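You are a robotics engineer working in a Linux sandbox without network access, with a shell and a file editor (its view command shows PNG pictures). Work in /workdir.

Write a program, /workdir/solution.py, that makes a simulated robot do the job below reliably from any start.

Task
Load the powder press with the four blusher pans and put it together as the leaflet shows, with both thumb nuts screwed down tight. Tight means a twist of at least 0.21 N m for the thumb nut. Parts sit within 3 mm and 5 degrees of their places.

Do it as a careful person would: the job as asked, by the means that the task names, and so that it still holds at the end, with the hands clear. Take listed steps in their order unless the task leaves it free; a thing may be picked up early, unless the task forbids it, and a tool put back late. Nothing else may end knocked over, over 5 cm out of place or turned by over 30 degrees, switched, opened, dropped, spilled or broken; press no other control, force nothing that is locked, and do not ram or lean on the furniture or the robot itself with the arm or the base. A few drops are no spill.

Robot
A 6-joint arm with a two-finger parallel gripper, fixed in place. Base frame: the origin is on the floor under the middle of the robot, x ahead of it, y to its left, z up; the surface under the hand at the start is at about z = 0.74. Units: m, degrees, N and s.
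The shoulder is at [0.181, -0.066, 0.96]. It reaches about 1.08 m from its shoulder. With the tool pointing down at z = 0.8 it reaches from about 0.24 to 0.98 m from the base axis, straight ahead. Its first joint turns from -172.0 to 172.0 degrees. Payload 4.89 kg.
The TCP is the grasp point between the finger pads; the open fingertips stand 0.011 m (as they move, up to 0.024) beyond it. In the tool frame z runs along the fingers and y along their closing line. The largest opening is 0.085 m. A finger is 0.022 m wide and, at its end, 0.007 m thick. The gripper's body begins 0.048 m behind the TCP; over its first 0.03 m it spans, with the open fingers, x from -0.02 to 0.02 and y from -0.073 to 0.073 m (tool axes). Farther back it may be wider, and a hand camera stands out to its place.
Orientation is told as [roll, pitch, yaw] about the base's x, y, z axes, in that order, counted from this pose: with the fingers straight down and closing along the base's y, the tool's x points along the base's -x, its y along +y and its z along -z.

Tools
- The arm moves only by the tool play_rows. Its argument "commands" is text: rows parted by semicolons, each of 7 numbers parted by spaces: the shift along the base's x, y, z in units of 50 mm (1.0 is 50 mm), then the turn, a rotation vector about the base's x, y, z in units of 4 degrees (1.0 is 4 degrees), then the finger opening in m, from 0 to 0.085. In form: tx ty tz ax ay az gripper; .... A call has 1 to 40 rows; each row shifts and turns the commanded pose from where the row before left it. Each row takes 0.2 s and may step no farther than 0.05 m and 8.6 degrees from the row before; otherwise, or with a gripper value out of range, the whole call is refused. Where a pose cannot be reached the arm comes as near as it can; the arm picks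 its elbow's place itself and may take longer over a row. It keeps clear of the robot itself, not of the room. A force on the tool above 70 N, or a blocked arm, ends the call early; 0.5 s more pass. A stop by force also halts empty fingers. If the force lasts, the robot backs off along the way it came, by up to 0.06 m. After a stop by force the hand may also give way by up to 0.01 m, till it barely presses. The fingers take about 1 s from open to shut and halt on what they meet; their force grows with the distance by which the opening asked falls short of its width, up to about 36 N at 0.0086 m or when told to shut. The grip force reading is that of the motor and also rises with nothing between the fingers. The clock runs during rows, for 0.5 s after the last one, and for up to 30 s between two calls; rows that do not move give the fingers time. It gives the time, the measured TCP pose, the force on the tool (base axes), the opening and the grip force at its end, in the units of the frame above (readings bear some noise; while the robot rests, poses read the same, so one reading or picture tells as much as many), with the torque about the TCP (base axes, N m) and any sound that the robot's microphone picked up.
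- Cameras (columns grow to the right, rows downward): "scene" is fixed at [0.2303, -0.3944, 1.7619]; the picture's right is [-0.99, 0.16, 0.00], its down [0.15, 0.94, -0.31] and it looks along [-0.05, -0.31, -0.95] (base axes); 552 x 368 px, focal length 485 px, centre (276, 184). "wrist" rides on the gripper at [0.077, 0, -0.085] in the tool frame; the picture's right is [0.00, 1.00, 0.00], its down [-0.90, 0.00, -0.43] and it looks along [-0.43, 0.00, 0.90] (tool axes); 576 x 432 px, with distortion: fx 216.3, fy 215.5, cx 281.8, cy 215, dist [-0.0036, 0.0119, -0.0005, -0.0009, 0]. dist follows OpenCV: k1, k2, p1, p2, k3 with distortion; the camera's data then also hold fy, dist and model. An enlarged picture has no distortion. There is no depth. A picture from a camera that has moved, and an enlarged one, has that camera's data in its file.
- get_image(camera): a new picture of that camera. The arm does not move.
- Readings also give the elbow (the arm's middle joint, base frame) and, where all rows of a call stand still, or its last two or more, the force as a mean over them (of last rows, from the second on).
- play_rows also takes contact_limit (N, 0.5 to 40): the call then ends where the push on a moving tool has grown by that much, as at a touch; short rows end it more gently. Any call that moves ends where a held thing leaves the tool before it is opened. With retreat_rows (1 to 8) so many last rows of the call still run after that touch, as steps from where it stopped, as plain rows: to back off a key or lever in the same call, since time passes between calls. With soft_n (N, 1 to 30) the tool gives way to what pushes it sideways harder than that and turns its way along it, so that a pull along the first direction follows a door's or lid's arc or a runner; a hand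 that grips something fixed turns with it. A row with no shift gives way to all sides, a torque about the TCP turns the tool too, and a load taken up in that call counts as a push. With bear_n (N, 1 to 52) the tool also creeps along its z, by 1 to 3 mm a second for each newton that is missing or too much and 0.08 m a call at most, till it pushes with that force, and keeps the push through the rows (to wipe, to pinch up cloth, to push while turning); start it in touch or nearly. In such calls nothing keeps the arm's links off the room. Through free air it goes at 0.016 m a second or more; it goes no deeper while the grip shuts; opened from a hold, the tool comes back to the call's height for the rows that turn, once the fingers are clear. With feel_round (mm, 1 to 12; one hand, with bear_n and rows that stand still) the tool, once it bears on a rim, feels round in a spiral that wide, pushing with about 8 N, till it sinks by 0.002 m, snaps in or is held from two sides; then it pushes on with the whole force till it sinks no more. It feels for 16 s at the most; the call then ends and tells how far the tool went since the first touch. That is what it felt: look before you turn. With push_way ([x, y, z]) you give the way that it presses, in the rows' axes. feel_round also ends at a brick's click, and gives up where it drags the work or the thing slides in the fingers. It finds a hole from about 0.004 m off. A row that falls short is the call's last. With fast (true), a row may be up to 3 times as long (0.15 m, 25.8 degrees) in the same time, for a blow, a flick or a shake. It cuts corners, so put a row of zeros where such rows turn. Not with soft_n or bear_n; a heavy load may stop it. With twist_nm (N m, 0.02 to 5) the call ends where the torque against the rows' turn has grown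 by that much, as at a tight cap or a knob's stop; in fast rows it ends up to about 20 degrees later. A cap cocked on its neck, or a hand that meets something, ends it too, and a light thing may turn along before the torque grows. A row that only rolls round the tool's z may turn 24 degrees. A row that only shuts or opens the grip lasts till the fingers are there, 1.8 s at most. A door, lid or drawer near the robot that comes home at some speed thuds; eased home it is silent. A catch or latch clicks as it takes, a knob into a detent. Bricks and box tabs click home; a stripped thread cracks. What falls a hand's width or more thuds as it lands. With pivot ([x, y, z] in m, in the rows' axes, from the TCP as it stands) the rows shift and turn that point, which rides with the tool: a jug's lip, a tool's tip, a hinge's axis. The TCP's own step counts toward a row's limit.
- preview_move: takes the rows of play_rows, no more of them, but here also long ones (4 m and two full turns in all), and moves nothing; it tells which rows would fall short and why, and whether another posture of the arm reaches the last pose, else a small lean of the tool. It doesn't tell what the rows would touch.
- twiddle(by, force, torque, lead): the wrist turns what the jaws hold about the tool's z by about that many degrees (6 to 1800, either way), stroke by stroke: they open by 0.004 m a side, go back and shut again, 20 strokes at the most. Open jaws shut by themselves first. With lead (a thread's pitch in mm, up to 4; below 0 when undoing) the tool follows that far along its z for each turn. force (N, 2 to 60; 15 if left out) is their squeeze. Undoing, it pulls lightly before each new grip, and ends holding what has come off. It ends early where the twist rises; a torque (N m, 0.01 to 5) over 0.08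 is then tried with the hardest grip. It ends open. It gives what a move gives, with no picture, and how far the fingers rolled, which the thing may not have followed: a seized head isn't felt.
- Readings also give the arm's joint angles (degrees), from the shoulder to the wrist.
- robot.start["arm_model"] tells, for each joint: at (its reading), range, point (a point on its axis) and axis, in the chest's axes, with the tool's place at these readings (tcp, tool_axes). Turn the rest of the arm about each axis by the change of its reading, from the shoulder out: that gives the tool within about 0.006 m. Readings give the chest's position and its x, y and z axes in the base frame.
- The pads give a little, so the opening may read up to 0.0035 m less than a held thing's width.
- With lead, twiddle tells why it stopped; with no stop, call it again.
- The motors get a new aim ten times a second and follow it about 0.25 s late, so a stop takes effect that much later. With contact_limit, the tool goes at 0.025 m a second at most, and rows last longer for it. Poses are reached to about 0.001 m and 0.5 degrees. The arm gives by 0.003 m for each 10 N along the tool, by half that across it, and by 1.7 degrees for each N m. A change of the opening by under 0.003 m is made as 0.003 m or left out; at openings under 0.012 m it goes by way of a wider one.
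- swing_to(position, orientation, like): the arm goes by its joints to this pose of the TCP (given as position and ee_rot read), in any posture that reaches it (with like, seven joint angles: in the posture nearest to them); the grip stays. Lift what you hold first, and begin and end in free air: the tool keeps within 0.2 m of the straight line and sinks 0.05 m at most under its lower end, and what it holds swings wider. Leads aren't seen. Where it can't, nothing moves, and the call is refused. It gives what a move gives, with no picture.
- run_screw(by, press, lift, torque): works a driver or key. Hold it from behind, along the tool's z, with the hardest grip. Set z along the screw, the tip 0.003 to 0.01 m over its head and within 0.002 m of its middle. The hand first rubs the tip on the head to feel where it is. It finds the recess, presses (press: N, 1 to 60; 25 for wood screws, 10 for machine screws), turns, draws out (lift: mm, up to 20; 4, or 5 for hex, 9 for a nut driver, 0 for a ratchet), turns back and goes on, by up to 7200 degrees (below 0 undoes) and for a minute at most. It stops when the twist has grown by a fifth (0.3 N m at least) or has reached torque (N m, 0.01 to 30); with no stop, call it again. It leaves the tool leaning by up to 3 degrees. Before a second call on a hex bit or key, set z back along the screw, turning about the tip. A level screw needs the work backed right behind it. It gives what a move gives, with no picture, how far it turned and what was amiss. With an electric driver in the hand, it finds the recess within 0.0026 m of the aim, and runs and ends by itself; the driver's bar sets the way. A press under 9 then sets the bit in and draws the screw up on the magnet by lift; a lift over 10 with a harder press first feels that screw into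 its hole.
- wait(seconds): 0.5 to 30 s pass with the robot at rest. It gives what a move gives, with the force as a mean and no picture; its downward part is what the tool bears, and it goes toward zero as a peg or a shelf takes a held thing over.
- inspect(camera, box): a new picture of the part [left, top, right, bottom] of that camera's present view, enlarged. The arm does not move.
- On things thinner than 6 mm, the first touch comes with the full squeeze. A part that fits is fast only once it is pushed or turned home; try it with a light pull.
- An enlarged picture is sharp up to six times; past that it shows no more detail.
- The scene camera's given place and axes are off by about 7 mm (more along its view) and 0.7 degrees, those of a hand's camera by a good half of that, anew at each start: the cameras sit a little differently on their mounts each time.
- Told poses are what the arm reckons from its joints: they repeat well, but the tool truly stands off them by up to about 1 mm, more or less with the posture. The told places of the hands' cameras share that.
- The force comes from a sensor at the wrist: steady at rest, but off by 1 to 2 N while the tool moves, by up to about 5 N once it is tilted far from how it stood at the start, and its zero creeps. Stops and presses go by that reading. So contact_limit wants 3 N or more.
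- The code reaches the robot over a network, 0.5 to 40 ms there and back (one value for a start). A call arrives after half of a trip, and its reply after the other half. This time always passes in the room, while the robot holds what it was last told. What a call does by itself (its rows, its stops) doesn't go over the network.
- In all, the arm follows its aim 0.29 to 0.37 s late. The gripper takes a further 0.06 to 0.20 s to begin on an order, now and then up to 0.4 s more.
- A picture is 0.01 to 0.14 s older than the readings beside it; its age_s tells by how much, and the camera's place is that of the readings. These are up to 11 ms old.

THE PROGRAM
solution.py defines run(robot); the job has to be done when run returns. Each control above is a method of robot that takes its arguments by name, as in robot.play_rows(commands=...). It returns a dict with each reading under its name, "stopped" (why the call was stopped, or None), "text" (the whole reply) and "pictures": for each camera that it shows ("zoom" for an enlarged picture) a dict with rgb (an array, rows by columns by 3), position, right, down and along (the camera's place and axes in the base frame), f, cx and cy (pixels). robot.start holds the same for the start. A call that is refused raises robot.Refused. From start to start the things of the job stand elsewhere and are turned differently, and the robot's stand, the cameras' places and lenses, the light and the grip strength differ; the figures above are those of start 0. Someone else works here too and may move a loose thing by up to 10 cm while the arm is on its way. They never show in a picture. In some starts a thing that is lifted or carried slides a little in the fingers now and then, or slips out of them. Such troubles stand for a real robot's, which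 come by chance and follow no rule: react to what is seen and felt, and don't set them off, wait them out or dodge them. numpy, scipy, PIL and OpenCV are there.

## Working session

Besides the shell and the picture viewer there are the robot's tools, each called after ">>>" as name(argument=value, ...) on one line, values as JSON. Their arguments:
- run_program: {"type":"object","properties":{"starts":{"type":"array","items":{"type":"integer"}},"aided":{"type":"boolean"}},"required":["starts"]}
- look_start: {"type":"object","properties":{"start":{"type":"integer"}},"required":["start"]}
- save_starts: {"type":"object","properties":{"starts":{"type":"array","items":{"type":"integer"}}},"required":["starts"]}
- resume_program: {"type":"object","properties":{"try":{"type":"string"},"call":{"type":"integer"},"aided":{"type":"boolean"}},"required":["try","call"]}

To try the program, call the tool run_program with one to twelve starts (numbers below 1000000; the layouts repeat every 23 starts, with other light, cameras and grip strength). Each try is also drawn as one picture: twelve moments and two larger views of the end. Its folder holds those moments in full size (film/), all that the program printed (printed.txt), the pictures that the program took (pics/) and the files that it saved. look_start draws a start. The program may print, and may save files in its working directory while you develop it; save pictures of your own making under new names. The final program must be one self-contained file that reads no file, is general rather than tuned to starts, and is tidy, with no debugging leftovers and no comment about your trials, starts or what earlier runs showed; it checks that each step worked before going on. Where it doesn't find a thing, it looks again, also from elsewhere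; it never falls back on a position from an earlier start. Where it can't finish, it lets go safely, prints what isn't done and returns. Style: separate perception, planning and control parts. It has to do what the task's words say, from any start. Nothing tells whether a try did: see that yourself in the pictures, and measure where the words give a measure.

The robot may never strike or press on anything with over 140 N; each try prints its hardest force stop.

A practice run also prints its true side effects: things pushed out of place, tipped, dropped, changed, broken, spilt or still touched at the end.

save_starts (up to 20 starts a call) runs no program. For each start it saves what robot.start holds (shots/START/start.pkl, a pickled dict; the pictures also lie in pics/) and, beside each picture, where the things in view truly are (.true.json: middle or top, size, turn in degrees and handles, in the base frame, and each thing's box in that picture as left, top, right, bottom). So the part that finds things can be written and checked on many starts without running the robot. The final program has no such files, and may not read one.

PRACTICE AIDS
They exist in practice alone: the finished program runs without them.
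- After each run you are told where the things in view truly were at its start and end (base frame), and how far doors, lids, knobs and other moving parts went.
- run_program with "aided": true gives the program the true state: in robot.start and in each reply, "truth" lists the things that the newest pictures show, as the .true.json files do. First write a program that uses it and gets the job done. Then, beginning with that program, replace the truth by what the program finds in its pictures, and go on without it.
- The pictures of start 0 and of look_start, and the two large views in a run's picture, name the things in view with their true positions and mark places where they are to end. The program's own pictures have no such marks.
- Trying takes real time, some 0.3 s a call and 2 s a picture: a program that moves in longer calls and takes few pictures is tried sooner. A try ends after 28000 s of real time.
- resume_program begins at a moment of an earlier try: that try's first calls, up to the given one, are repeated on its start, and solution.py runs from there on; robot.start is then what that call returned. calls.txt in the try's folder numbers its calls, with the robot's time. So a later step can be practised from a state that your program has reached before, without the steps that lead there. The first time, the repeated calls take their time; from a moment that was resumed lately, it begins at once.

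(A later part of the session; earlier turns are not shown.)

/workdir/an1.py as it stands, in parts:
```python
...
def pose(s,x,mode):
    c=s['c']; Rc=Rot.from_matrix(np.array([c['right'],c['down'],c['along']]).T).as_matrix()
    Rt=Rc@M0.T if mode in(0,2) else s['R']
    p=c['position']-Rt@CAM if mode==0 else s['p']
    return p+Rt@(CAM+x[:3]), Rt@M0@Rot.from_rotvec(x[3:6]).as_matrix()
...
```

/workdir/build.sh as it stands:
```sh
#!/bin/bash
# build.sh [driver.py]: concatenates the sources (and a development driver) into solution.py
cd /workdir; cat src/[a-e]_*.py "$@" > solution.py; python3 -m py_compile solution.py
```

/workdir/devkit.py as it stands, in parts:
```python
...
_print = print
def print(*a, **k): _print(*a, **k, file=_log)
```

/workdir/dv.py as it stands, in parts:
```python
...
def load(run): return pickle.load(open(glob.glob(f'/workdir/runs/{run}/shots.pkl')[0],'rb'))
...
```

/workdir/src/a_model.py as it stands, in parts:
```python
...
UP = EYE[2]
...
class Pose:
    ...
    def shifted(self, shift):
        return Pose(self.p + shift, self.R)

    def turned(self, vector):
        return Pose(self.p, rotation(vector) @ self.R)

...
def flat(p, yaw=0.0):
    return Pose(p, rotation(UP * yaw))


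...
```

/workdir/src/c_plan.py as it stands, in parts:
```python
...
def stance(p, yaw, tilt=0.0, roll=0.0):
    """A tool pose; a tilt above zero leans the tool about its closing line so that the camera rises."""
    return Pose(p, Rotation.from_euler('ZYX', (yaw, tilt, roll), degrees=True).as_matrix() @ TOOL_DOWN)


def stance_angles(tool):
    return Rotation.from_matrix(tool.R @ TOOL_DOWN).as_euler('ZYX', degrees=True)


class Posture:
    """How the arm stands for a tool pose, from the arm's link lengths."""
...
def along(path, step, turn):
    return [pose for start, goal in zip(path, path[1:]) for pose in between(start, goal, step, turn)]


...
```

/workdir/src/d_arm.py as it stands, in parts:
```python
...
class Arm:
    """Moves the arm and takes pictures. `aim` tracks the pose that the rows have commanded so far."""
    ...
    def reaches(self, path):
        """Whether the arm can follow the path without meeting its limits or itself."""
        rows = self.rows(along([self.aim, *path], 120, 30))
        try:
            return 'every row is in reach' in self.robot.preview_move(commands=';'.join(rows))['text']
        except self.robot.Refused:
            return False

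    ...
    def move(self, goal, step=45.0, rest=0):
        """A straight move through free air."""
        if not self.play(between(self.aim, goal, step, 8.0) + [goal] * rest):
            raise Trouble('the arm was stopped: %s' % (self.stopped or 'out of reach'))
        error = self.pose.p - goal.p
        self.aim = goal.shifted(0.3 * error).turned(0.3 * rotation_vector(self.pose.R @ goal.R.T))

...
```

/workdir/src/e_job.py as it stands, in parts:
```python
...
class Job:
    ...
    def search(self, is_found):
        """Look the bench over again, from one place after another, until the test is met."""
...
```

```bash
cd /workdir; echo 51; awk 'NR>=1' runs/013_start51/log.txt | grep -n -A40 -m1 TROUBLE | cut -c1-170 | grep -v "in hand\|closed\|press \["; echo 56; grep -n -A22 -m1 TROUBLE runs/013_start56/log.txt | cut -c1-170| grep -v "in hand\|closed\|press \["; grep -v -E "preview_move$|play_rows$|inspect$|twiddle$" runs/013_start56/calls.txt | head; cat runs/013_start56/printed.txt | head -5; echo 48;  grep -n -B6 -A8 -m1 TROUBLE runs/013_start48/log.txt | cut -c1-170
```

```text
51
85: 342/ 479 TROUBLE the punch is not where it was seen
86- 356/ 504 survey [(' base', [-10.0, 29.0, 14.0], 0.0), ('e bar', [0.0, -106.0, 20.0], 0.73), ('punch', [-336.0, 101.0, 19.0], 0.63), ('punch', [-412.0, 68.0, 11.0], 0.
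87- 397/ 637 refind punch (array([-204.98, -634.06,  764.06]), array([-0., -0.,  1.]), 0.73)
88- 405/ 769 refind punch (array([-205.11, -634.09,  763.93]), array([ 0., -0.,  1.]), 0.68)
89- 405/ 769 grip punch [-200.73 -638.47  788.81] [-45.  18.   0.] rest True
93- 800/5889 set down punch [ -14.6 -724.3  788.6] [-30.07  18.05   0.04] True [-0.2 -0.7 -0.1]
94- 808/5896 refind punch (array([ -19.95, -722.08,  763.78]), array([ 0., -0.,  1.]), 0.82)
95- 809/5900 refind punch (array([ -20.  , -722.07,  763.86]), array([ 0., -0.,  1.]), 0.73)
96- 809/5900 grip punch [ -20.   -722.07  789.92] [15.  0.  0.] rest False
101- 825/5915 insert punch touched False miss [-0.1  -0.23  0.11] early 0.0 [0.  1.2 5.4]
103- 844/6007 refind punch None
104- 844/6007 TROUBLE the punch is not where it was seen
105- 859/6031 survey [(' base', [-10.0, 29.0, 13.0], 0.0), ('e bar', [0.0, -105.0, 20.0], 0.72), ('punch', [-411.0, 68.0, 11.0], 0.59), ('leeve', [108.0, 118.0, 15.0], 0.
106- 902/6100 refind punch (array([-281.74, -667.19,  754.99]), array([0., 0., 1.]), 0.68)
107- 918/6141 refind punch (array([-281.66, -667.19,  754.84]), array([ 0., -0.,  1.]), 0.7)
108- 918/6141 grip punch [-282.52 -670.42  780.66] [75. -8.  0.] rest False
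111- 927/6164 TROUBLE the arm finds no way to put the punch down
113-1463/11229 set down punch [ -23.   -721.96  788.99] [14.12 -8.21 -0.05] True [-1.2  -0.84  0.01]
114-1476/11252 survey [(' base', [-10.0, 29.0, 13.0], 0.0), ('e bar', [0.0, -105.0, 20.0], 0.73), ('punch', [-152.0, 14.0, 19.0], 0.49), ('leeve', [108.0, 118.0, 14.0], 0
115-1510/11257 refind punch (array([ -21.45, -722.13,  763.76]), array([-0., -0.,  1.]), 0.82)
116-1512/11261 refind punch (array([ -21.49, -722.2 ,  763.67]), array([0., 0., 1.]), 0.72)
117-1512/11261 grip punch [ -21.49 -722.2   789.72] [15. -0.  0.] rest False
122-1528/11276 insert punch touched False miss [-0.22  0.46  0.4 ] early 0.0 [-0.1  0.9  6.6]
124-1542/11289 refind stop sleeve (array([ 237.71, -619.15,  758.38]), array([-0., -0.,  1.]), 0.77)
125-1546/11295 refind stop sleeve (array([ 237.6 , -619.05,  758.9 ]), array([-0.  , -0.01,  1.  ]), 0.81)
56
84: 325/ 343 TROUBLE the punch is not where it was seen
85- 333/ 364 survey [(' base', [-10.0, 195.0, 4.0], 0.0), ('e bar', [1.0, -106.0, 20.0], 0.69), ('punch', [-343.0, 214.0, 11.0], 0.6), ('punch', [-195.0, 5.0, 20.0], 0.59
86- 368/ 369 refind punch (array([  34.18, -731.74,  763.85]), array([ 0., -0.,  1.]), 0.74)
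87- 369/ 373 refind punch (array([  34.21, -731.96,  764.08]), array([-0.,  0.,  1.]), 0.71)
88- 369/ 373 grip punch [  34.21 -731.96  790.13] [-180.    0.    0.] rest False
93- 385/ 388 insert punch touched True miss [-0.49 -0.52  1.02] early 0.0 [-0.2 -0.1  0.6]
95- 412/ 623 refind punch (array([-114.92, -523.85,  755.3 ]), array([0., 0., 1.]), 0.71)
96- 427/ 915 refind punch (array([-115.05, -523.8 ,  754.96]), array([-0., -0.,  1.]), 0.71)
97- 427/ 915 grip punch [-105.02 -523.8   777.79] [ 0. 30. -0.] rest True
101- 818/6323 set down punch [  68.67 -577.14  776.83] [-149.52   29.89    0.02] True [-0.97  0.54  0.77]
102- 830/6332 refind punch (array([  77.4 , -570.96,  754.72]), array([0., 0., 1.]), 0.77)
103- 833/6338 refind punch (array([  77.33, -571.18,  754.75]), array([0.  , 0.01, 1.  ]), 0.68)
104- 833/6338 grip punch [  77.33 -571.18  780.8 ] [-0.  0. -0.] rest False
1 0.0 s get_image
done
48
84- 320/ 332 seat punch [ 0.28 -0.22  1.54] 0.5 0.72 press [ 0.24 -0.06  0.02] 0.59
85- 328/ 355 refind punch (array([-118.5 , -663.61,  763.34]), array([-0., -0.,  1.]), 0.74)
86- 331/ 375 refind punch (array([-118.61, -663.6 ,  763.02]), array([-0., -0.,  1.]), 0.7)
87- 331/ 375 grip punch [-115.26 -663.6   788.83] [0. 8. 0.] rest False
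88- 339/ 379 closed [-0.14 -0.6   0.47] 24.5
89- 340/ 382 in hand (array([ 0.13, -0.09, -0.  ]), array([-0.03,  0.32, -0.  ]), 0.53) 24.5
90: 340/ 398 TROUBLE the arm finds no way to put the punch down
91- 346/ 403 in hand (array([ 0.04,  0.  , -0.12]), array([-0.05, -0.14, -0.01]), 0.64) 24.5
92- 349/ 405 set down punch [ 264.53 -682.19  789.23] [0.02 7.92 0.01] True [-0.13 -0.11  0.37]
93- 361/ 428 survey [(' base', [-2.0, 31.0, 13.0], 0.59), ('e bar', [-1.0, -104.0, 21.0], 0.74), ('punch', [30.0, 105.0, 21.0], 0.54), ('leeve', [61.0, 129.0, 15.0], 0.7)
94- 395/ 433 refind punch (array([ 261.21, -682.3 ,  763.34]), array([-0., -0.,  1.]), 0.81)
95- 397/ 437 refind punch (array([ 261.22, -682.29,  763.65]), array([-0., -0.,  1.]), 0.77)
96- 397/ 437 grip punch [ 261.22 -682.29  789.7 ] [-0.  0. -0.] rest False
97- 404/ 441 closed [-0.02 -0.61  0.2 ] 24.5
98- 405/ 444 in hand (array([ 0.05, -0.07,  0.27]), array([-0.08, -0.06,  0.  ]), 0.62) 24.5
```

```bash
cd /workdir; python3 - <<'E'
import re
for s in (48,50,51,55,56):
    L=[l for l in open(f'runs/013_start{s}/log.txt') if re.match(r'\s*\d+/\s*\d+ ',l)]
    n=[int(re.match(r'\s*\d+/\s*(\d+)',l)[1]) for l in L]
    for i in range(1,len(L)):
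        if n[i]-n[i-1]>35 and 'survey' not in L[i] and 'mount' not in L[i]: print(s,'\n  ',L[i-1][:150].strip(),'\n  ',L[i][:150].strip())
E
sed -n 92,125p runs/013_start54/log.txt | cut -c1-150 | grep -v "^ *[~^]"; python3 -c "
import pickle; s=pickle.load(open('shots/0/start.pkl','rb')); print(s['arm_model']); print(s.keys())"
```

```text
50 
   331/ 322 seat punch [ 0.32 -0.01  0.62] 0.2 0.78 press [0.27 0.08 0.78] 0.66 
   349/ 441 refind punch (array([ -66.79, -539.96,  755.46]), array([0., 0., 1.]), 0.79)
50 
   349/ 441 refind punch (array([ -66.79, -539.96,  755.46]), array([0., 0., 1.]), 0.79) 
   357/ 557 refind punch (array([ -66.95, -539.94,  755.  ]), array([0., 0., 1.]), 0.74)
51 
   327/ 326 seat punch [ 0.11 -0.05  0.24] 0.3 0.67 press [ 0.06 -0.11  0.63] 0.65 
   342/ 479 refind punch None
51 
   356/ 504 survey [(' base', [-10.0, 29.0, 14.0], 0.0), ('e bar', [0.0, -106.0, 20.0], 0.73), ('punch', [-336.0, 101.0, 19.0], 0.63), ('punch', [-412.0 
   397/ 637 refind punch (array([-204.98, -634.06,  764.06]), array([-0., -0.,  1.]), 0.73)
51 
   397/ 637 refind punch (array([-204.98, -634.06,  764.06]), array([-0., -0.,  1.]), 0.73) 
   405/ 769 refind punch (array([-205.11, -634.09,  763.93]), array([ 0., -0.,  1.]), 0.68)
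51 
   413/ 776 in hand (array([-0.28, -0.13,  0.57]), array([ 0.08, -0.  ,  0.03]), 0.54) 24.299999999999997 
   796/5887 in hand (array([ 0.09,  0.  , -0.19]), array([-0.04, -0.05, -0.01]), 0.54) 24.299999999999997
51 
   830/5921 seat punch [-0.06 -0.21  0.53] 0.2 0.75 press [ 0.17 -0.08 -0.29] 0.65 
   844/6007 refind punch None
51 
   859/6031 survey [(' base', [-10.0, 29.0, 13.0], 0.0), ('e bar', [0.0, -105.0, 20.0], 0.72), ('punch', [-411.0, 68.0, 11.0], 0.59), ('leeve', [108.0, 
   902/6100 refind punch (array([-281.74, -667.19,  754.99]), array([0., 0., 1.]), 0.68)
51 
   902/6100 refind punch (array([-281.74, -667.19,  754.99]), array([0., 0., 1.]), 0.68) 
   918/6141 refind punch (array([-281.66, -667.19,  754.84]), array([ 0., -0.,  1.]), 0.7)
51 
   927/6164 TROUBLE the arm finds no way to put the punch down 
   1460/11227 in hand (array([ 0.14, -0.01, -0.36]), array([-0.02, -0.47,  0.  ]), 0.51) 24.299999999999997
51 
   1566/11315 seat stop sleeve [ 0.47  0.04 -0.04] 0.4 0.79 press [-0.13  0.24 -1.08] 0.56 
   1577/11384 refind stop sleeve (array([-103.05, -610.97,  758.49]), array([-0.01, -0.  ,  1.  ]), 0.74)
51 
   1577/11384 refind stop sleeve (array([-103.05, -610.97,  758.49]), array([-0.01, -0.  ,  1.  ]), 0.74) 
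   1581/11452 refind stop sleeve (array([-103.06, -610.82,  758.76]), array([ 0.  , -0.01,  1.  ]), 0.78)
55 
   407/ 394 seat punch [ 0.13 -0.11  0.74] 0.4 0.75 press [0.18 0.05 0.24] 0.66 
   413/ 455 refind punch (array([ -96.22, -611.02,  755.09]), array([-0., -0.,  1.]), 0.69)
55 
   413/ 455 refind punch (array([ -96.22, -611.02,  755.09]), array([-0., -0.,  1.]), 0.69) 
   418/ 511 refind punch (array([ -96.05, -610.98,  755.26]), array([ 0., -0.,  1.]), 0.73)
56 
   389/ 394 seat punch [-0.45 -0.38  0.95] 0.3 0.68 press [-0.12 -0.14  0.5 ] 0.59 
   412/ 623 refind punch (array([-114.92, -523.85,  755.3 ]), array([0., 0., 1.]), 0.71)
56 
   412/ 623 refind punch (array([-114.92, -523.85,  755.3 ]), array([0., 0., 1.]), 0.71) 
   427/ 915 refind punch (array([-115.05, -523.8 ,  754.96]), array([-0., -0.,  1.]), 0.71)
56 
   436/ 922 in hand (array([ 0.26,  0.05, -0.38]), array([ 0.01, -0.23,  0.01]), 0.6) 24.299999999999997 
   815/6321 in hand (array([-0.32,  0.04,  0.32]), array([ 0.  ,  0.14, -0.  ]), 0.66) 24.299999999999997
 383/ 369 in hand (array([0.39, 0.02, 0.25]), array([ 0.02, -0.  ,  0.03]), 0.68) 24.400000000000002
 391/ 374 TROUBLE the arm was stopped: out of reach
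 396/ 381 in hand (array([ 0.17,  0.01, -0.13]), array([-0.01,  0.36, -0.01]), 0.67) 24.400000000000002
 399/ 383 set down punch [ 227.89 -776.11  775.08] [-149.78   59.44    0.28] True [0.41 0.11 0.72]
Traceback (most recent call last):
  File "solution.py", line 1435, in fit
    self.fetch(kind, centre)
  File "solution.py", line 1429, in fetch
    part = self.set_down(grip.rest)
  File "solution.py", line 1316, in set_down
    place = self.carry(free_places(self.scene, kind, rest, near, sorted(yaws, key=lambda yaw: abs(wrap(yaw - now)))), 15)
  File "solution.py", line 1308, in carry
    self.arm.follow(path, rest=1)
  File "solution.py", line 1009, in follow
    self.move(stop, rest=rest * (stop is path[-1]))
  File "solution.py", line 1003, in move
    raise Trouble('the arm was stopped: %s' % (self.stopped or 'out of reach'))
<run_path>.Trouble: the arm was stopped: out of reach

During handling of the above exception, another exception occurred:

Traceback (most recent call last):
  File "solution.py", line 1506, in run
    j.do(); _print('done')
  File "solution.py", line 1462, in do
    self.fit(*self.to_do[0])
  File "solution.py", line 1447, in fit
    self.recover(trouble)
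{'at': [-118.53, 43.36, 0.0, 40.63, 84.01, 89.99, -118.54], 'range': [[-170.0, 170.0], [-95.0, 112.0], [0.0, 0.0], [2.0, 164.0], [-66.0, 273.0], [-170.0, 170.0], [-175.0, 175.0]], 'point': [[0.06, 0.0, 0.0], [0.1812, -0.0659, 0.0], [0.1812, -0.0659, 0.0], [-0.0732, -0.2597, 0.309], [-0.2594, -0.6022, 0.35], [-0.1478, -0.6629, 0.35], [-0.1956, -0.7508, 0.2501]], 'axis': [[0.0, 0.0, 1.0], [0.8786, -0.4776, 0.0], [0.0, 0.0, 0.0], [0.8786, -0.4776, 0.0], [-0.8786, 0.4776, 0.0], [0.4776, 0.8786, -0.0003], [-0.0001, -0.0003, -1.0]], 'slides': [False, False, False, False, False, False, False], 'tcp': [-0.1956, -0.7508, 0.108], 'tool_axes': [[-1.0, -0.0003, 0.0001], [-0.0003, 1.0, -0.0003], [-0.0001, -0.0003, -1.0]]}
dict_keys(['stopped', 'text', 't', 'position', 'ee_rot', 'contact_force', 'torque', 'width', 'grip_force', 'joint angles', 'elbow', 'chest position', 'chest axes', 'pictures', 'arm_model'])
```

```bash
cd /workdir; cat > drv3.py <<'E'

def run(robot):
    a = Arm(robot); _print(robot.start['joint angles'], a.pose.p, stance_angles(a.pose), vars(Posture(a.pose)))
    def pv(name, path):
        rows = a.rows(along([a.aim, *path], 120, 30))
        try: t = robot.preview_move(commands=';'.join(rows))['text']
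        except robot.Refused as e: t = 'REFUSED ' + str(e)
        _print(name, len(rows), t[:420].replace('\n', ' | '))
    p = a.aim
    for d in ((0,0,20),(0,0,60),(30,0,0),(100,0,0),(200,0,0),(0,-50,0),(0,50,0),(-50,0,0)): pv(d, [p.shifted(d)])
    for t in (-30, 30, 90): pv(t, [p.turned(UP * t)])
    pv('level', [stance(p.p, stance_angles(p)[0])])
    pv('swing', [flat((0,0,0), 20) @ p])
E
./build.sh devkit.py drv3.py; grep -n -i "post\|mast" *.py | head
```

```text
drv1.py:30:                hover = grip.tool.shifted(-grip.tool.z * 55); P = Posture(grip.tool)
drv1.py:36:            P = Posture(grip.tool)
drv3.py:3:    a = Arm(robot); _print(robot.start['joint angles'], a.pose.p, stance_angles(a.pose), vars(Posture(a.pose)))
solution.py:179:    def __post_init__(self):
solution.py:737:class Posture:
solution.py:757:    first, last = Posture(start), Posture(goal)
solution.py:868:        posture = Posture(grip.tool)
solution.py:869:        if posture.easy and Posture(grip.hover).easy and Posture(grip.tool.shifted(UP * 25)).easy:
solution.py:870:            grip.cost += abs(wrap(stance_angles(grip.tool)[0] - handy)) / 120 + max(0, 20 - posture.slack) / 10
solution.py:908:        if (Posture(tool).easy and Posture(tool.shifted(UP * 40)).easy
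```

>>> resume_program(try="013_start51", call=776)

```text
start 51: the program ran to its end; ended at 414 s after 13 calls; force stops 0; side effects: press punch0 is still touched; picture: runs/014_start51/film.png
truly, at the start (base frame, m): press base middle [0.112, -0.63, 0.788], turned -106.0 degrees; nest plate middle [0.355, -0.807, 0.761], turned 180.0 degrees; guide plate middle [-0.095, -0.807, 0.765], turned 180.0 degrees; pressure bar middle [0.13, -0.842, 0.765], turned 180.0 degrees; blusher pan middle [0.43, -0.732, 0.764], turned 180.0 degrees; punch middle [-0.205, -0.634, 0.764], turned -9.0 degrees; blusher pan middle [0.378, -0.732, 0.764], turned 180.0 degrees; punch middle [-0.282, -0.667, 0.755], turned -89.0 degrees; blusher pan middle [0.326, -0.732, 0.764], turned 180.0 degrees; punch middle [-0.067, -0.698, 0.764], turned -83.0 degrees; blusher pan middle [0.274, -0.732, 0.764], turned 180.0 degrees; punch middle [-0.074, -0.748, 0.764], turned -10.0 degrees; stop sleeve middle [0.238, -0.619, 0.759], turned 114.0 degrees; thick washer middle [0.338, -0.657, 0.763], turned 180.0 degrees; stop sleeve middle [-0.103, -0.611, 0.759], turned 180.0 degrees; thick washer middle [-0.078, -0.657, 0.763], turned 180.0 degrees
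truly, at the end (base frame, m): press base middle [0.12, -0.707, 0.789], turned -165.0 degrees; nest plate middle [0.12, -0.708, 0.767], turned -165.0 degrees; guide plate middle [0.12, -0.708, 0.775], turned -165.0 degrees; pressure bar middle [0.13, -0.842, 0.765], turned -180.0 degrees; blusher pan middle [0.173, -0.694, 0.768], turned -179.0 degrees; punch middle [-0.205, -0.634, 0.789], turned -9.0 degrees; blusher pan middle [0.138, -0.703, 0.768], turned -179.0 degrees; punch middle [-0.282, -0.667, 0.755], turned -89.0 degrees; punch middle [0.068, -0.722, 0.785], turned -83.0 degrees; punch middle [0.103, -0.712, 0.785], turned -10.0 degrees; stop sleeve middle [0.238, -0.619, 0.759], turned 114.0 degrees; thick washer middle [0.338, -0.657, 0.763], turned -180.0 degrees; stop sleeve middle [-0.103, -0.611, 0.759], turned 180.0 degrees; thick washer middle [-0.078, -0.657, 0.763], turned -180.0 degrees; thumb nut middle [0.277, -0.669, 0.758], turned 175.0 degrees; thumb nut middle [-0.025, -0.652, 0.758], turned -180.0 degrees
[-117.5, 42.3, 0.0, 82.0, 118.6, 107.1, -71.7] [-201.1 -638.5  813.8] [-44.9  18.    0. ] {'swing': np.float64(-117.39596769129666), 'twist': np.float64(-71.65416295833926), 'slack': np.float64(199.5582928500038), 'easy': np.True_}
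(0, 0, 20) 1 would fall short: row 1 (row 1: the arm would meet the robot's body; short by 0.014 m and 0.0 degrees; no clear posture reaches the last pose from here; it does with the tool turned by [0.0, 15.0, 3.0] degrees about the base axes)
(0, 0, 60) 1 would fall short: row 1 (row 1: the arm would meet the robot's body; short by 0.054 m and 0.0 degrees; no clear posture reaches the last pose from here; it does with the tool turned by [0.0, 15.0, 3.0] degrees about the base axes)
(30, 0, 0) 1 every row is in reach
(100, 0, 0) 1 every row is in reach
(200, 0, 0) 2 every row is in reach
(0, -50, 0) 1 every row is in reach
(0, 50, 0) 1 would fall short: row 1 (row 1: the arm would meet the robot's body; short by 0.046 m and 0.0 degrees; no clear posture reaches the last pose from here; it does with the tool turned by [11.0, 11.0, 0.0] degrees about the base axes)
(-50, 0, 0) 1 would fall short: row 1 (row 1: the arm would meet the robot's body; short by 0.036 m and 0.0 degrees; no clear posture reaches the last pose from here; it does with the tool turned by [0.0, 15.0, 3.0] degrees about the base axes)
-30 1 every row is in reach
30 2 would fall short: row 1, 2 (row 1: the arm would meet the robot's body; short by 0.0 m and 7.0 degrees; no clear posture reaches the last pose from here; it does with the tool turned by [-7.0, 13.0, 3.0] degrees about the base axes)
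90 4 would fall short: row 1, 2, 3, 4 (row 1: the arm would meet the robot's body; short by 0.0 m and 15.0 degrees; no clear posture reaches the last pose from here; it does with the tool turned by [-21.0, 21.0, 0.0] degrees about the base axes)
level 1 would fall short: row 1 (row 1: the arm would meet the robot's body; short by 0.0 m and 17.0 degrees; no clear posture reaches the last pose from here; it does with the tool turned by [0.0, 30.0, 0.0] degrees about the base axes)
swing 2 every row is in reach
```

```bash
cd /workdir; cat > drv3.py <<'E'

def run(robot):
    import re
    a = Arm(robot); out = []
    def pose(j1, r, z, tilt=0):
        return flat((60, 0, 0), j1) @ stance((r, 133.3, z), 0, tilt)
    p0 = Posture(a.pose); j0 = p0.swing; _print(robot.start['joint angles'], robot.start['chest position'])
    a.move(pose(j0, 720, 1000)) if a.reaches([pose(j0, 720, 1000)]) else None
    j0 = Posture(a.aim).swing
    mid = np.clip(j0, -80, 80)
    for j in np.linspace(j0, mid, 6)[1:]: a.move(pose(j, 720, 1000))
    for z in (790, 1000):
        for j1 in [*range(-168, -85, 3), *range(-80, 90, 20), *range(90, 169, 6)]:
            lead = [pose(j, 720, 1000) for j in np.linspace(mid, j1, int(abs(j1 - mid) / 25) + 2)[1:]] + [pose(j1, 860, z)]
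            rs = np.arange(840, 300, -20)
            rows = a.rows(lead + [pose(j1, r, z) for r in rs])
            try: t = robot.preview_move(commands=';'.join(rows))['text']
            except robot.Refused as e: t = 'REFUSED ' + str(e)
            print(z, j1, len(lead), t[:260])
E
./build.sh devkit.py drv3.py
```

```text
(no output)
```

>>> run_program(starts=[5,3], aided=true)

```text
start 5: the program ran to its end; ended at 7 s after 109 calls; force stops 0; side effects: none; picture: runs/015_start5/film.png
truly, at the start (base frame, m): press base middle [0.112, -0.63, 0.788], turned -106.0 degrees; nest plate middle [0.355, -0.807, 0.761], turned 180.0 degrees; guide plate middle [-0.095, -0.807, 0.765], turned 180.0 degrees; pressure bar middle [0.13, -0.842, 0.765], turned 180.0 degrees; blusher pan middle [0.43, -0.732, 0.764], turned 180.0 degrees; punch middle [-0.205, -0.634, 0.764], turned -9.0 degrees; blusher pan middle [0.378, -0.732, 0.764], turned 180.0 degrees; punch middle [-0.282, -0.667, 0.755], turned -89.0 degrees; blusher pan middle [0.326, -0.732, 0.764], turned 180.0 degrees; punch middle [-0.067, -0.698, 0.764], turned -83.0 degrees; blusher pan middle [0.274, -0.732, 0.764], turned 180.0 degrees; punch middle [-0.074, -0.748, 0.764], turned -10.0 degrees; stop sleeve middle [0.238, -0.619, 0.759], turned 114.0 degrees; thick washer middle [0.338, -0.657, 0.763], turned 180.0 degrees; stop sleeve middle [-0.103, -0.611, 0.759], turned 180.0 degrees; thick washer middle [-0.078, -0.657, 0.763], turned 180.0 degrees
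truly, at the end (base frame, m): press base middle [0.112, -0.63, 0.788], turned -106.0 degrees; nest plate middle [0.355, -0.807, 0.761], turned 180.0 degrees; guide plate middle [-0.095, -0.807, 0.765], turned 180.0 degrees; pressure bar middle [0.13, -0.842, 0.765], turned 180.0 degrees; blusher pan middle [0.43, -0.732, 0.764], turned 180.0 degrees; punch middle [-0.205, -0.634, 0.764], turned -9.0 degrees; blusher pan middle [0.378, -0.732, 0.764], turned 180.0 degrees; punch middle [-0.282, -0.667, 0.755], turned -89.0 degrees; blusher pan middle [0.326, -0.732, 0.764], turned 180.0 degrees; punch middle [-0.067, -0.698, 0.764], turned -83.0 degrees; blusher pan middle [0.274, -0.732, 0.764], turned 180.0 degrees; punch middle [-0.074, -0.748, 0.764], turned -10.0 degrees; stop sleeve middle [0.238, -0.619, 0.759], turned 114.0 degrees; thick washer middle [0.338, -0.657, 0.763], turned 180.0 degrees; stop sleeve middle [-0.103, -0.611, 0.759], turned 180.0 degrees; thick washer middle [-0.078, -0.657, 0.763], turned 180.0 degrees
[-51.0, 11.3, 0.0, 96.5, 107.9, 90.0, -51.1] [0.0001, -0.0, 0.9601]

start 3: the program ran to its end; ended at 12 s after 109 calls; force stops 0; side effects: none; picture: runs/015_start3/film.png
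truly, at the start (base frame, m): press base middle [0.408, 0.592, 0.789], turned -45.0 degrees; nest plate middle [0.32, 0.822, 0.761], turned -45.0 degrees; guide plate middle [0.638, 0.503, 0.765], turned -45.0 degrees; pressure bar middle [0.503, 0.687, 0.765], turned -45.0 degrees; blusher pan middle [0.214, 0.822, 0.764], turned -45.0 degrees; punch middle [0.566, 0.329, 0.764], turned -173.0 degrees; blusher pan middle [0.25, 0.785, 0.764], turned -45.0 degrees; punch middle [0.696, 0.288, 0.755], turned -123.0 degrees; blusher pan middle [0.287, 0.748, 0.764], turned -45.0 degrees; punch middle [0.476, 0.459, 0.764], turned -2.0 degrees; blusher pan middle [0.324, 0.711, 0.764], turned -45.0 degrees; punch middle [0.528, 0.508, 0.764], turned -45.0 degrees; stop sleeve middle [0.144, 0.887, 0.75], turned -15.0 degrees; thick washer middle [0.226, 0.704, 0.763], turned -45.0 degrees; stop sleeve middle [0.458, 0.306, 0.75], turned 133.0 degrees; thick washer middle [0.52, 0.409, 0.763], turned -45.0 degrees
truly, at the end (base frame, m): press base middle [0.408, 0.592, 0.789], turned -45.0 degrees; nest plate middle [0.32, 0.822, 0.761], turned -45.0 degrees; guide plate middle [0.638, 0.503, 0.765], turned -45.0 degrees; pressure bar middle [0.503, 0.687, 0.765], turned -45.0 degrees; blusher pan middle [0.214, 0.822, 0.764], turned -45.0 degrees; punch middle [0.566, 0.329, 0.764], turned -173.0 degrees; blusher pan middle [0.25, 0.785, 0.764], turned -45.0 degrees; punch middle [0.696, 0.288, 0.755], turned -123.0 degrees; blusher pan middle [0.287, 0.748, 0.764], turned -45.0 degrees; punch middle [0.476, 0.459, 0.764], turned -2.0 degrees; blusher pan middle [0.324, 0.711, 0.764], turned -45.0 degrees; punch middle [0.528, 0.508, 0.764], turned -45.0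 degrees; stop sleeve middle [0.144, 0.887, 0.75], turned -15.0 degrees; thick washer middle [0.226, 0.704, 0.763], turned -45.0 degrees; stop sleeve middle [0.458, 0.306, 0.75], turned 133.0 degrees; thick washer middle [0.52, 0.409, 0.763], turned -45.0 degrees
[87.9, -8.1, 0.0, 105.2, 97.0, 90.1, 87.8] [0.0001, 0.0, 0.9599]
```

```bash
cd /workdir; cat > t9.py <<'E'
import re,sys,numpy as np
def j2(r,z):
    x,h=r-99.7,z+242-960; d=np.hypot(x,h)
    if d>817: return np.nan
    return 90-np.degrees(np.arctan2(h,x)+np.arccos((425**2+d*d-392.2**2)/(2*425*d)))
rs=np.arange(840,300,-20)
for run in ('015_start5','015_start3'):
  print(run)
  for l in open(f'runs/{run}/log.txt'):
    z,j,n,t=l.split(' ',3); z=int(z);n=int(n)
    if 'every row' in t: continue
    m=re.search(r'short: row ([\d, ]+)',t)
    if not m: print(l[:100]); continue
    rows=[int(x) for x in m[1].replace(',',' ').split()]
    bad=[rs[r-n-1] for r in rows if r>n]
    if run.endswith('3') and not -135<int(j)<-100 and int(j)<100: continue
    print(z,j,'lead bad' if rows[0]<=n else '', bad[:1],bad[-1:],len(bad), 'j2 %.0f..%.0f'%(j2(bad[0],z),j2(bad[-1],z)) if bad else '', re.findall(r'\(row \d+: ([^;]*)',t))
E
python3 t9.py | sed 's/np.int64//g' | cut -c1-130
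```

```text
015_start5
790 -168 lead bad [(840)] [(320)] 27 j2 61..6 ["the arm would meet the robot's body"]
790 -165 lead bad [(840)] [(320)] 27 j2 61..6 ["the arm would meet the robot's body"]
790 -162 lead bad [(840)] [(320)] 27 j2 61..6 ["the arm would meet the robot's body"]
790 -159 lead bad [(840)] [(320)] 27 j2 61..6 ["the arm would meet the robot's body"]
790 -156 lead bad [(840)] [(320)] 27 j2 61..6 ["the arm would meet the robot's body"]
790 -153 lead bad [(840)] [(320)] 27 j2 61..6 ["the arm would meet the robot's body"]
790 -150 lead bad [(840)] [(320)] 27 j2 61..6 ["the arm would meet the robot's body"]
790 -147 lead bad [(840)] [(320)] 27 j2 61..6 ["the arm would meet the robot's body"]
790 -144 lead bad [(840)] [(320)] 27 j2 61..6 ["the arm would meet the robot's body"]
790 -141 lead bad [(840)] [(320)] 27 j2 61..6 ["the arm would meet the robot's body"]
790 -138 lead bad [(840)] [(320)] 27 j2 61..6 ["the arm would meet the robot's body"]
790 -135 lead bad [(840)] [(320)] 27 j2 61..6 ["the arm would meet the robot's body"]
790 -132 lead bad [(840)] [(320)] 27 j2 61..6 ["the arm would meet the robot's body"]
790 -129 lead bad [(840)] [(320)] 27 j2 61..6 ["the arm would meet the robot's body"]
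790 -126 lead bad [(840)] [(320)] 27 j2 61..6 ["the arm would meet the robot's body"]
790 -123 lead bad [(840)] [(320)] 27 j2 61..6 ["the arm would meet the robot's body"]
790 -120 lead bad [(840)] [(320)] 27 j2 61..6 ["the arm would meet the robot's body"]
790 -117 lead bad [(680)] [(320)] 19 j2 41..6 ["the arm would meet the robot's body"]
790 -114 lead bad [(620)] [(320)] 16 j2 35..6 ["the arm would meet the robot's body"]
790 -111  [(560)] [(320)] 13 j2 29..6 ["the arm would meet the robot's body"]
790 -108  [(360)] [(320)] 3 j2 10..6 ["the arm would meet the robot's body"]
790 126 lead bad [(840)] [(320)] 24 j2 61..6 ["the arm would meet the robot's body"]
790 132 lead bad [(840)] [(320)] 27 j2 61..6 ["the arm would meet the robot's body"]
790 138 lead bad [(840)] [(320)] 27 j2 61..6 ["the arm would meet the robot's body"]
790 144 lead bad [(840)] [(320)] 27 j2 61..6 ["the arm would meet the robot's body"]
790 150 lead bad [(840)] [(320)] 27 j2 61..6 ["the arm would meet the robot's body"]
790 156 lead bad [(840)] [(320)] 27 j2 61..6 ["the arm would meet the robot's body"]
790 162 lead bad [(840)] [(320)] 27 j2 61..6 ["the arm would meet the robot's body"]
790 168 lead bad [(840)] [(320)] 27 j2 61..6 ["the arm would meet the robot's body"]
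1000 -168 lead bad [(840)] [(320)] 27 j2 56..-21 ["the arm would meet the robot's body"]
1000 -165 lead bad [(840)] [(320)] 27 j2 56..-21 ["the arm would meet the robot's body"]
1000 -162 lead bad [(840)] [(320)] 27 j2 56..-21 ["the arm would meet the robot's body"]
1000 -159 lead bad [(840)] [(320)] 27 j2 56..-21 ["the arm would meet the robot's body"]
1000 -156 lead bad [(840)] [(320)] 27 j2 56..-21 ["the arm would meet the robot's body"]
1000 -153 lead bad [(840)] [(320)] 27 j2 56..-21 ["the arm would meet the robot's body"]
1000 -150 lead bad [(840)] [(320)] 27 j2 56..-21 ["the arm would meet the robot's body"]
1000 -147 lead bad [(840)] [(320)] 27 j2 56..-21 ["the arm would meet the robot's body"]
1000 -144 lead bad [(840)] [(320)] 27 j2 56..-21 ["the arm would meet the robot's body"]
1000 -141 lead bad [(840)] [(320)] 27 j2 56..-21 ["the arm would meet the robot's body"]
1000 -138 lead bad [(840)] [(320)] 27 j2 56..-21 ["the arm would meet the robot's body"]
1000 -135 lead bad [(840)] [(320)] 27 j2 56..-21 ["the arm would meet the robot's body"]
1000 -132 lead bad [(840)] [(320)] 27 j2 56..-21 ["the arm would meet the robot's body"]
1000 -129 lead bad [(840)] [(320)] 27 j2 56..-21 ["the arm would meet the robot's body"]
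1000 -126 lead bad [(840)] [(320)] 27 j2 56..-21 ["the arm would meet the robot's body"]
1000 -123 lead bad [(840)] [(320)] 27 j2 56..-21 ["the arm would meet the robot's body"]
1000 -120 lead bad [(840)] [(320)] 27 j2 56..-21 ["the arm would meet the robot's body"]
1000 -117 lead bad [(760)] [(320)] 23 j2 40..-21 ["the arm would meet the robot's body"]
1000 -114 lead bad [(740)] [(320)] 22 j2 36..-21 ["the arm would meet the robot's body"]
1000 -111  [(680)] [(320)] 19 j2 28..-21 ["the arm would meet the robot's body"]
1000 -108  [(400)] [(320)] 5 j2 -9..-21 ["the arm would meet the robot's body"]
1000 40  [(320)] [(320)] 1 j2 -21..-21 ["the arm would meet the robot's body"]
1000 60  [(340)] [(320)] 2 j2 -18..-21 ["the arm would meet the robot's body"]
1000 80  [(360)] [(320)] 3 j2 -15..-21 ["the arm would meet the robot's body"]
1000 90  [(380)] [(320)] 4 j2 -12..-21 ["the arm would meet the robot's body"]
1000 96  [(400)] [(320)] 5 j2 -9..-21 ["the arm would meet the robot's body"]
1000 102  [(420)] [(320)] 6 j2 -6..-21 ["the arm would meet the robot's body"]
1000 108  [(440)] [(320)] 7 j2 -3..-21 ["the arm would meet the robot's body"]
1000 114  [(460)] [(320)] 8 j2 -1..-21 ["the arm would meet the robot's body"]
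1000 120  [(460)] [(320)] 8 j2 -1..-21 ["the arm would meet the robot's body"]
1000 126 lead bad [(840)] [(320)] 25 j2 56..-21 ["the arm would meet the robot's body"]
1000 132 lead bad [(840)] [(320)] 27 j2 56..-21 ["the arm would meet the robot's body"]
1000 138 lead bad [(840)] [(320)] 27 j2 56..-21 ["the arm would meet the robot's body"]
1000 144 lead bad [(840)] [(320)] 27 j2 56..-21 ["the arm would meet the robot's body"]
1000 150 lead bad [(840)] [(320)] 27 j2 56..-21 ["the arm would meet the robot's body"]
1000 156 lead bad [(840)] [(320)] 27 j2 56..-21 ["the arm would meet the robot's body"]
1000 162 lead bad [(840)] [(320)] 27 j2 56..-21 ["the arm would meet the robot's body"]
1000 168 lead bad [(840)] [(320)] 27 j2 56..-21 ["the arm would meet the robot's body"]
015_start3
790 -132 lead bad [(840)] [(320)] 27 j2 61..6 ["the arm would meet the robot's body"]
790 -129 lead bad [(840)] [(320)] 27 j2 61..6 ["the arm would meet the robot's body"]
790 -126 lead bad [(840)] [(320)] 27 j2 61..6 ["the arm would meet the robot's body"]
790 -123 lead bad [(840)] [(320)] 27 j2 61..6 ["the arm would meet the robot's body"]
790 -120 lead bad [(840)] [(320)] 27 j2 61..6 ["the arm would meet the robot's body"]
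790 -117 lead bad [(680)] [(320)] 19 j2 41..6 ["the arm would meet the robot's body"]
790 -114 lead bad [(620)] [(320)] 16 j2 35..6 ["the arm would meet the robot's body"]
790 -111  [(560)] [(320)] 13 j2 29..6 ["the arm would meet the robot's body"]
790 -108  [(360)] [(320)] 3 j2 10..6 ["the arm would meet the robot's body"]
790 126 lead bad [(840)] [(320)] 24 j2 61..6 ["the arm would meet the robot's body"]
790 132 lead bad [(840)] [(320)] 27 j2 61..6 ["the arm would meet the robot's body"]
790 138 lead bad [(840)] [(320)] 27 j2 61..6 ["the arm would meet the robot's body"]
790 144 lead bad [(840)] [(320)] 27 j2 61..6 ["the arm would meet the robot's body"]
790 150 lead bad [(840)] [(320)] 27 j2 61..6 ["the arm would meet the robot's body"]
790 156 lead bad [(840)] [(320)] 27 j2 61..6 ["the arm would meet the robot's body"]
790 162 lead bad [(840)] [(320)] 27 j2 61..6 ["the arm would meet the robot's body"]
790 168 lead bad [(840)] [(320)] 27 j2 61..6 ["the arm would meet the robot's body"]
1000 -132 lead bad [(840)] [(320)] 27 j2 56..-21 ["the arm would meet the robot's body"]
1000 -129 lead bad [(840)] [(320)] 27 j2 56..-21 ["the arm would meet the robot's body"]
1000 -126 lead bad [(840)] [(320)] 27 j2 56..-21 ["the arm would meet the robot's body"]
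1000 -123 lead bad [(840)] [(320)] 27 j2 56..-21 ["the arm would meet the robot's body"]
1000 -120 lead bad [(840)] [(320)] 27 j2 56..-21 ["the arm would meet the robot's body"]
1000 -117 lead bad [(760)] [(320)] 23 j2 40..-21 ["the arm would meet the robot's body"]
1000 -114 lead bad [(740)] [(320)] 22 j2 36..-21 ["the arm would meet the robot's body"]
1000 -111  [(660)] [(320)] 18 j2 25..-21 ["the arm would meet the robot's body"]
1000 -108  [(380)] [(320)] 4 j2 -12..-21 ["the arm would meet the robot's body"]
1000 102  [(420)] [(320)] 6 j2 -6..-21 ["the arm would meet the robot's body"]
1000 108  [(440)] [(320)] 7 j2 -3..-21 ["the arm would meet the robot's body"]
1000 114  [(460)] [(320)] 8 j2 -1..-21 ["the arm would meet the robot's body"]
1000 120  [(460)] [(320)] 8 j2 -1..-21 ["the arm would meet the robot's body"]
1000 126 lead bad [(840)] [(320)] 26 j2 56..-21 ["the arm would meet the robot's body"]
1000 132 lead bad [(840)] [(320)] 27 j2 56..-21 ["the arm would meet the robot's body"]
1000 138 lead bad [(840)] [(320)] 27 j2 56..-21 ["the arm would meet the robot's body"]
1000 144 lead bad [(840)] [(320)] 27 j2 56..-21 ["the arm would meet the robot's body"]
1000 150 lead bad [(840)] [(320)] 27 j2 56..-21 ["the arm would meet the robot's body"]
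1000 156 lead bad [(840)] [(320)] 27 j2 56..-21 ["the arm would meet the robot's body"]
1000 162 lead bad [(840)] [(320)] 27 j2 56..-21 ["the arm would meet the robot's body"]
1000 168 lead bad [(840)] [(320)] 27 j2 56..-21 ["the arm would meet the robot's body"]
```

```bash
cd /workdir; python3 - <<'E'
import re,glob,collections,numpy as np
np.set_printoptions(precision=1,suppress=True,linewidth=200)
D=collections.defaultdict(list); S=collections.defaultdict(list)
for f in sorted(glob.glob('runs/01[23]_*/log.txt')):
    cur=[]
    for l in open(f):
        m=re.search(r'insert (.*) touched (\w+) miss \[(.*?)\] early (\S+) \[(.*)\]',l)
        if m: cur.append((m[1],float(m[3].split()[2])-float(m[4]),m[2]=='True'))
        m=re.search(r'seat (.*?) \[(.*?)\] (\S+) (\S+) press \[(.*?)\]',l)
        if m:
            D[m[1]].append([round(c[1],1) for c in cur]); cur=[]
            S[m[1]].append([*map(float,m[2].split()),float(m[3]),float(m[4]),*map(float,m[5].split())])
for k in D:
    print(k,len(D[k]),'retries',[d for d in D[k] if len(d)>1],'last',np.percentile([d[-1] for d in D[k]],(0,50,100)))
    a=np.array(S[k]); print('    seat mean',a.mean(0),'sd',a.std(0),'max',abs(a).max(0),'minscore',a[:,4].min())
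E
grep -B8 -A12 "slipped" runs/013_start55/log.txt | cut -c1-170;  grep -B6 -A1 "NOT SEATED" runs/013_start55/log.txt | cut -c1-170
```

```text
nest plate 13 retries [[41.0, 0.3]] last [-0.4  0.2  0.5]
    seat mean [ 0.1 -0.1 -0.1  0.4  0.7 -0.  -0.1 -0.3] sd [0.1 0.1 0.1 0.3 0.  0.2 0.2 0.2] max [0.1 0.2 0.4 1.1 0.8 0.3 0.6 0.6] minscore 0.69
blusher pan 52 retries [[0.2, 0.3], [0.1, 0.0, -0.2], [-0.1, -0.1, -0.2], [-0.1, -0.1], [0.1, 0.1], [-0.1, 0.1]] last [-0.7  0.1  0.8]
    seat mean [ 0.  -0.  -0.1  0.9  0.8  0.1  0.   0. ] sd [0.3 0.3 0.2 0.3 0.  0.2 0.2 0.3] max [0.6 0.6 0.5 1.4 0.9 0.5 0.8 0.6] minscore 0.71
guide plate 12 retries [[25.0, -0.1], [2.8, 37.7, 38.0, 37.2, -0.2]] last [-0.7 -0.1  0.3]
    seat mean [ 0.  -0.1  0.   0.3  0.6 -0.1  0.2 -0.2] sd [0.1 0.1 0.1 0.3 0.  0.3 0.3 0.2] max [0.1 0.2 0.2 0.8 0.7 0.6 0.7 0.6] minscore 0.56
punch 47 retries [[8.6, 0.6], [9.0, 0.3]] last [-0.2  0.6  1.3]
    seat mean [ 0.  -0.1  0.7  0.4  0.7  0.  -0.1  0.3] sd [0.3 0.2 0.4 0.2 0.  0.2 0.2 0.4] max [0.7 0.7 1.5 1.2 0.8 0.4 0.5 1.1] minscore 0.65
stop sleeve 19 retries [[22.2, 45.0, 23.4, -2.6]] last [-2.6 -1.8 -1.4]
    seat mean [-0.  -0.   0.2  0.5  0.8 -0.   0.  -0.4] sd [0.4 0.1 0.3 0.2 0.  0.2 0.2 0.4] max [0.7 0.2 0.6 0.9 0.8 0.6 0.4 1.1] minscore 0.68
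pressure bar 9 retries [] last [-1.9 -0.8  0.3]
    seat mean [ 0.1 -0.1  1.1  0.9  0.7 -0.1 -0.1  0. ] sd [0.3 0.1 0.5 0.3 0.  0.2 0.2 0.1] max [0.9 0.3 1.8 1.6 0.8 0.4 0.4 0.3] minscore 0.69
thick washer 18 retries [[13.7, -0.1]] last [-0.7 -0.1  0.3]
    seat mean [-0.1 -0.1 -0.2  1.6  0.7  0.   0.   0. ] sd [0.4 0.2 0.2 0.6 0.  0.3 0.2 0.2] max [0.7 0.5 0.5 3.2 0.8 0.8 0.4 0.4] minscore 0.66
thumb nut 16 retries [[4.0, -0.6], [3.9, 1.1], [2.0, -0.2], [4.0, 2.9, -0.6], [3.1, 1.7, -1.1], [3.5, 3.5, -1.0]] last [-1.1 -0.6  1.1]
    seat mean [ 0.   0.1 -0.1  0.7  0.7  0.   0.  -0.2] sd [0.1 0.1 0.2 0.3 0.  0.3 0.2 0.2] max [0.2 0.2 0.4 1.4 0.7 0.6 0.4 0.8] minscore 0.64
 203/ 194 press [-0.02 -0.07 -0.26] 0.11 0.74
 206/ 196 insert blusher pan touched True miss [ 0.18 -0.26  3.03] early 3.1 [ 0.1 -0.6  0.7]
 210/ 202 seat blusher pan [-0.06  0.25 -0.18] 1.2 0.81 press [-0.03 -0.16  0.18] 0.73
 215/ 207 refind blusher pan (array([ 629.77, -731.91,  762.98]), array([-0.01,  0.  ,  1.  ]), 0.9)
 216/ 211 refind blusher pan (array([ 629.81, -731.87,  762.72]), array([ 0.01, -0.  ,  1.  ]), 0.78)
 216/ 211 grip blusher pan [ 628.36 -731.04  784.3 ] [150.   4.   0.] rest False
 223/ 215 closed [0.34 0.34 0.2 ] 25.6
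 224/ 218 in hand (array([-0.29, -0.05,  0.78]), array([ 0.01, -0.79,  0.  ]), 0.5) 25.6
 227/ 221 TROUBLE the part slipped out
 237/ 242 survey [(' base', [-10.0, 44.0, 13.0], 0.0), ('plate', [-224.0, -70.0, 21.0], 0.7), ('e bar', [1.0, -105.0, 20.0], 0.73), ('r pan', [170.0, 18.0, 6.0], 0.64), (
 272/ 247 refind blusher pan (array([ 499.84, -717.33,  751.24]), array([0., 0., 1.]), 0.9)
 273/ 251 refind blusher pan (array([ 499.85, -717.32,  750.81]), array([0.01, 0.  , 1.  ]), 0.85)
 273/ 251 grip blusher pan [ 499.85 -717.32  772.44] [180.  -0.   0.] rest False
 281/ 257 closed [ 0.25 -0.18  0.16] 26.0
 282/ 260 in hand (array([-0.41, -0.05,  0.74]), array([-0.01, -0.68, -0.  ]), 0.69) 26.0
 287/ 265 in hand (array([-0.49,  0.01,  0.58]), array([ 0.02, -0.63,  0.  ]), 0.66) 26.0
 287/ 266 press [ 0.01  0.27 -0.14] 0.09 0.68
 290/ 268 insert blusher pan touched True miss [ 0.02 -0.24  2.94] early 2.9 [-0.1  0.  -0.1]
 294/ 274 seat blusher pan [-0.14  0.13 -0.17] 1.4 0.76 press [-0.12 -0.15  0.08] 0.71
 298/ 279 refind guide plate (array([ 104.84, -806.91,  764.57]), array([-0.  , -0.01,  1.  ]), 0.65)
 300/ 283 refind guide plate (array([ 104.98, -806.82,  764.32]), array([0., 0., 1.]), 0.65)
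 518/ 607 closed [ 0.51  0.08 -0.09] 26.0
 519/ 610 in hand (array([ 0.14, -0.02,  1.15]), array([0.  , 0.47, 0.17]), 0.77) 26.0
 522/ 614 in hand (array([0.06, 0.02, 0.24]), array([ 0.01,  0.4 , -0.01]), 0.7) 26.0
 522/ 615 press [-0.14  1.37 -0.65] 0.67 0.78
 526/ 617 insert pressure bar touched False miss [ 0.09 -0.38 -0.51] early 0.0 [-0.7  1.4  3.4]
 530/ 623 seat pressure bar [ 0.89 -0.34  1.8 ] 1.6 0.73 press [ 0.17 -0.16 -0.02] 0.73
 530/ 623 NOT SEATED
 538/ 628 refind thick washer (array([ 121.98, -657.03,  761.68]), array([0., 0., 1.]), 0.89)
```

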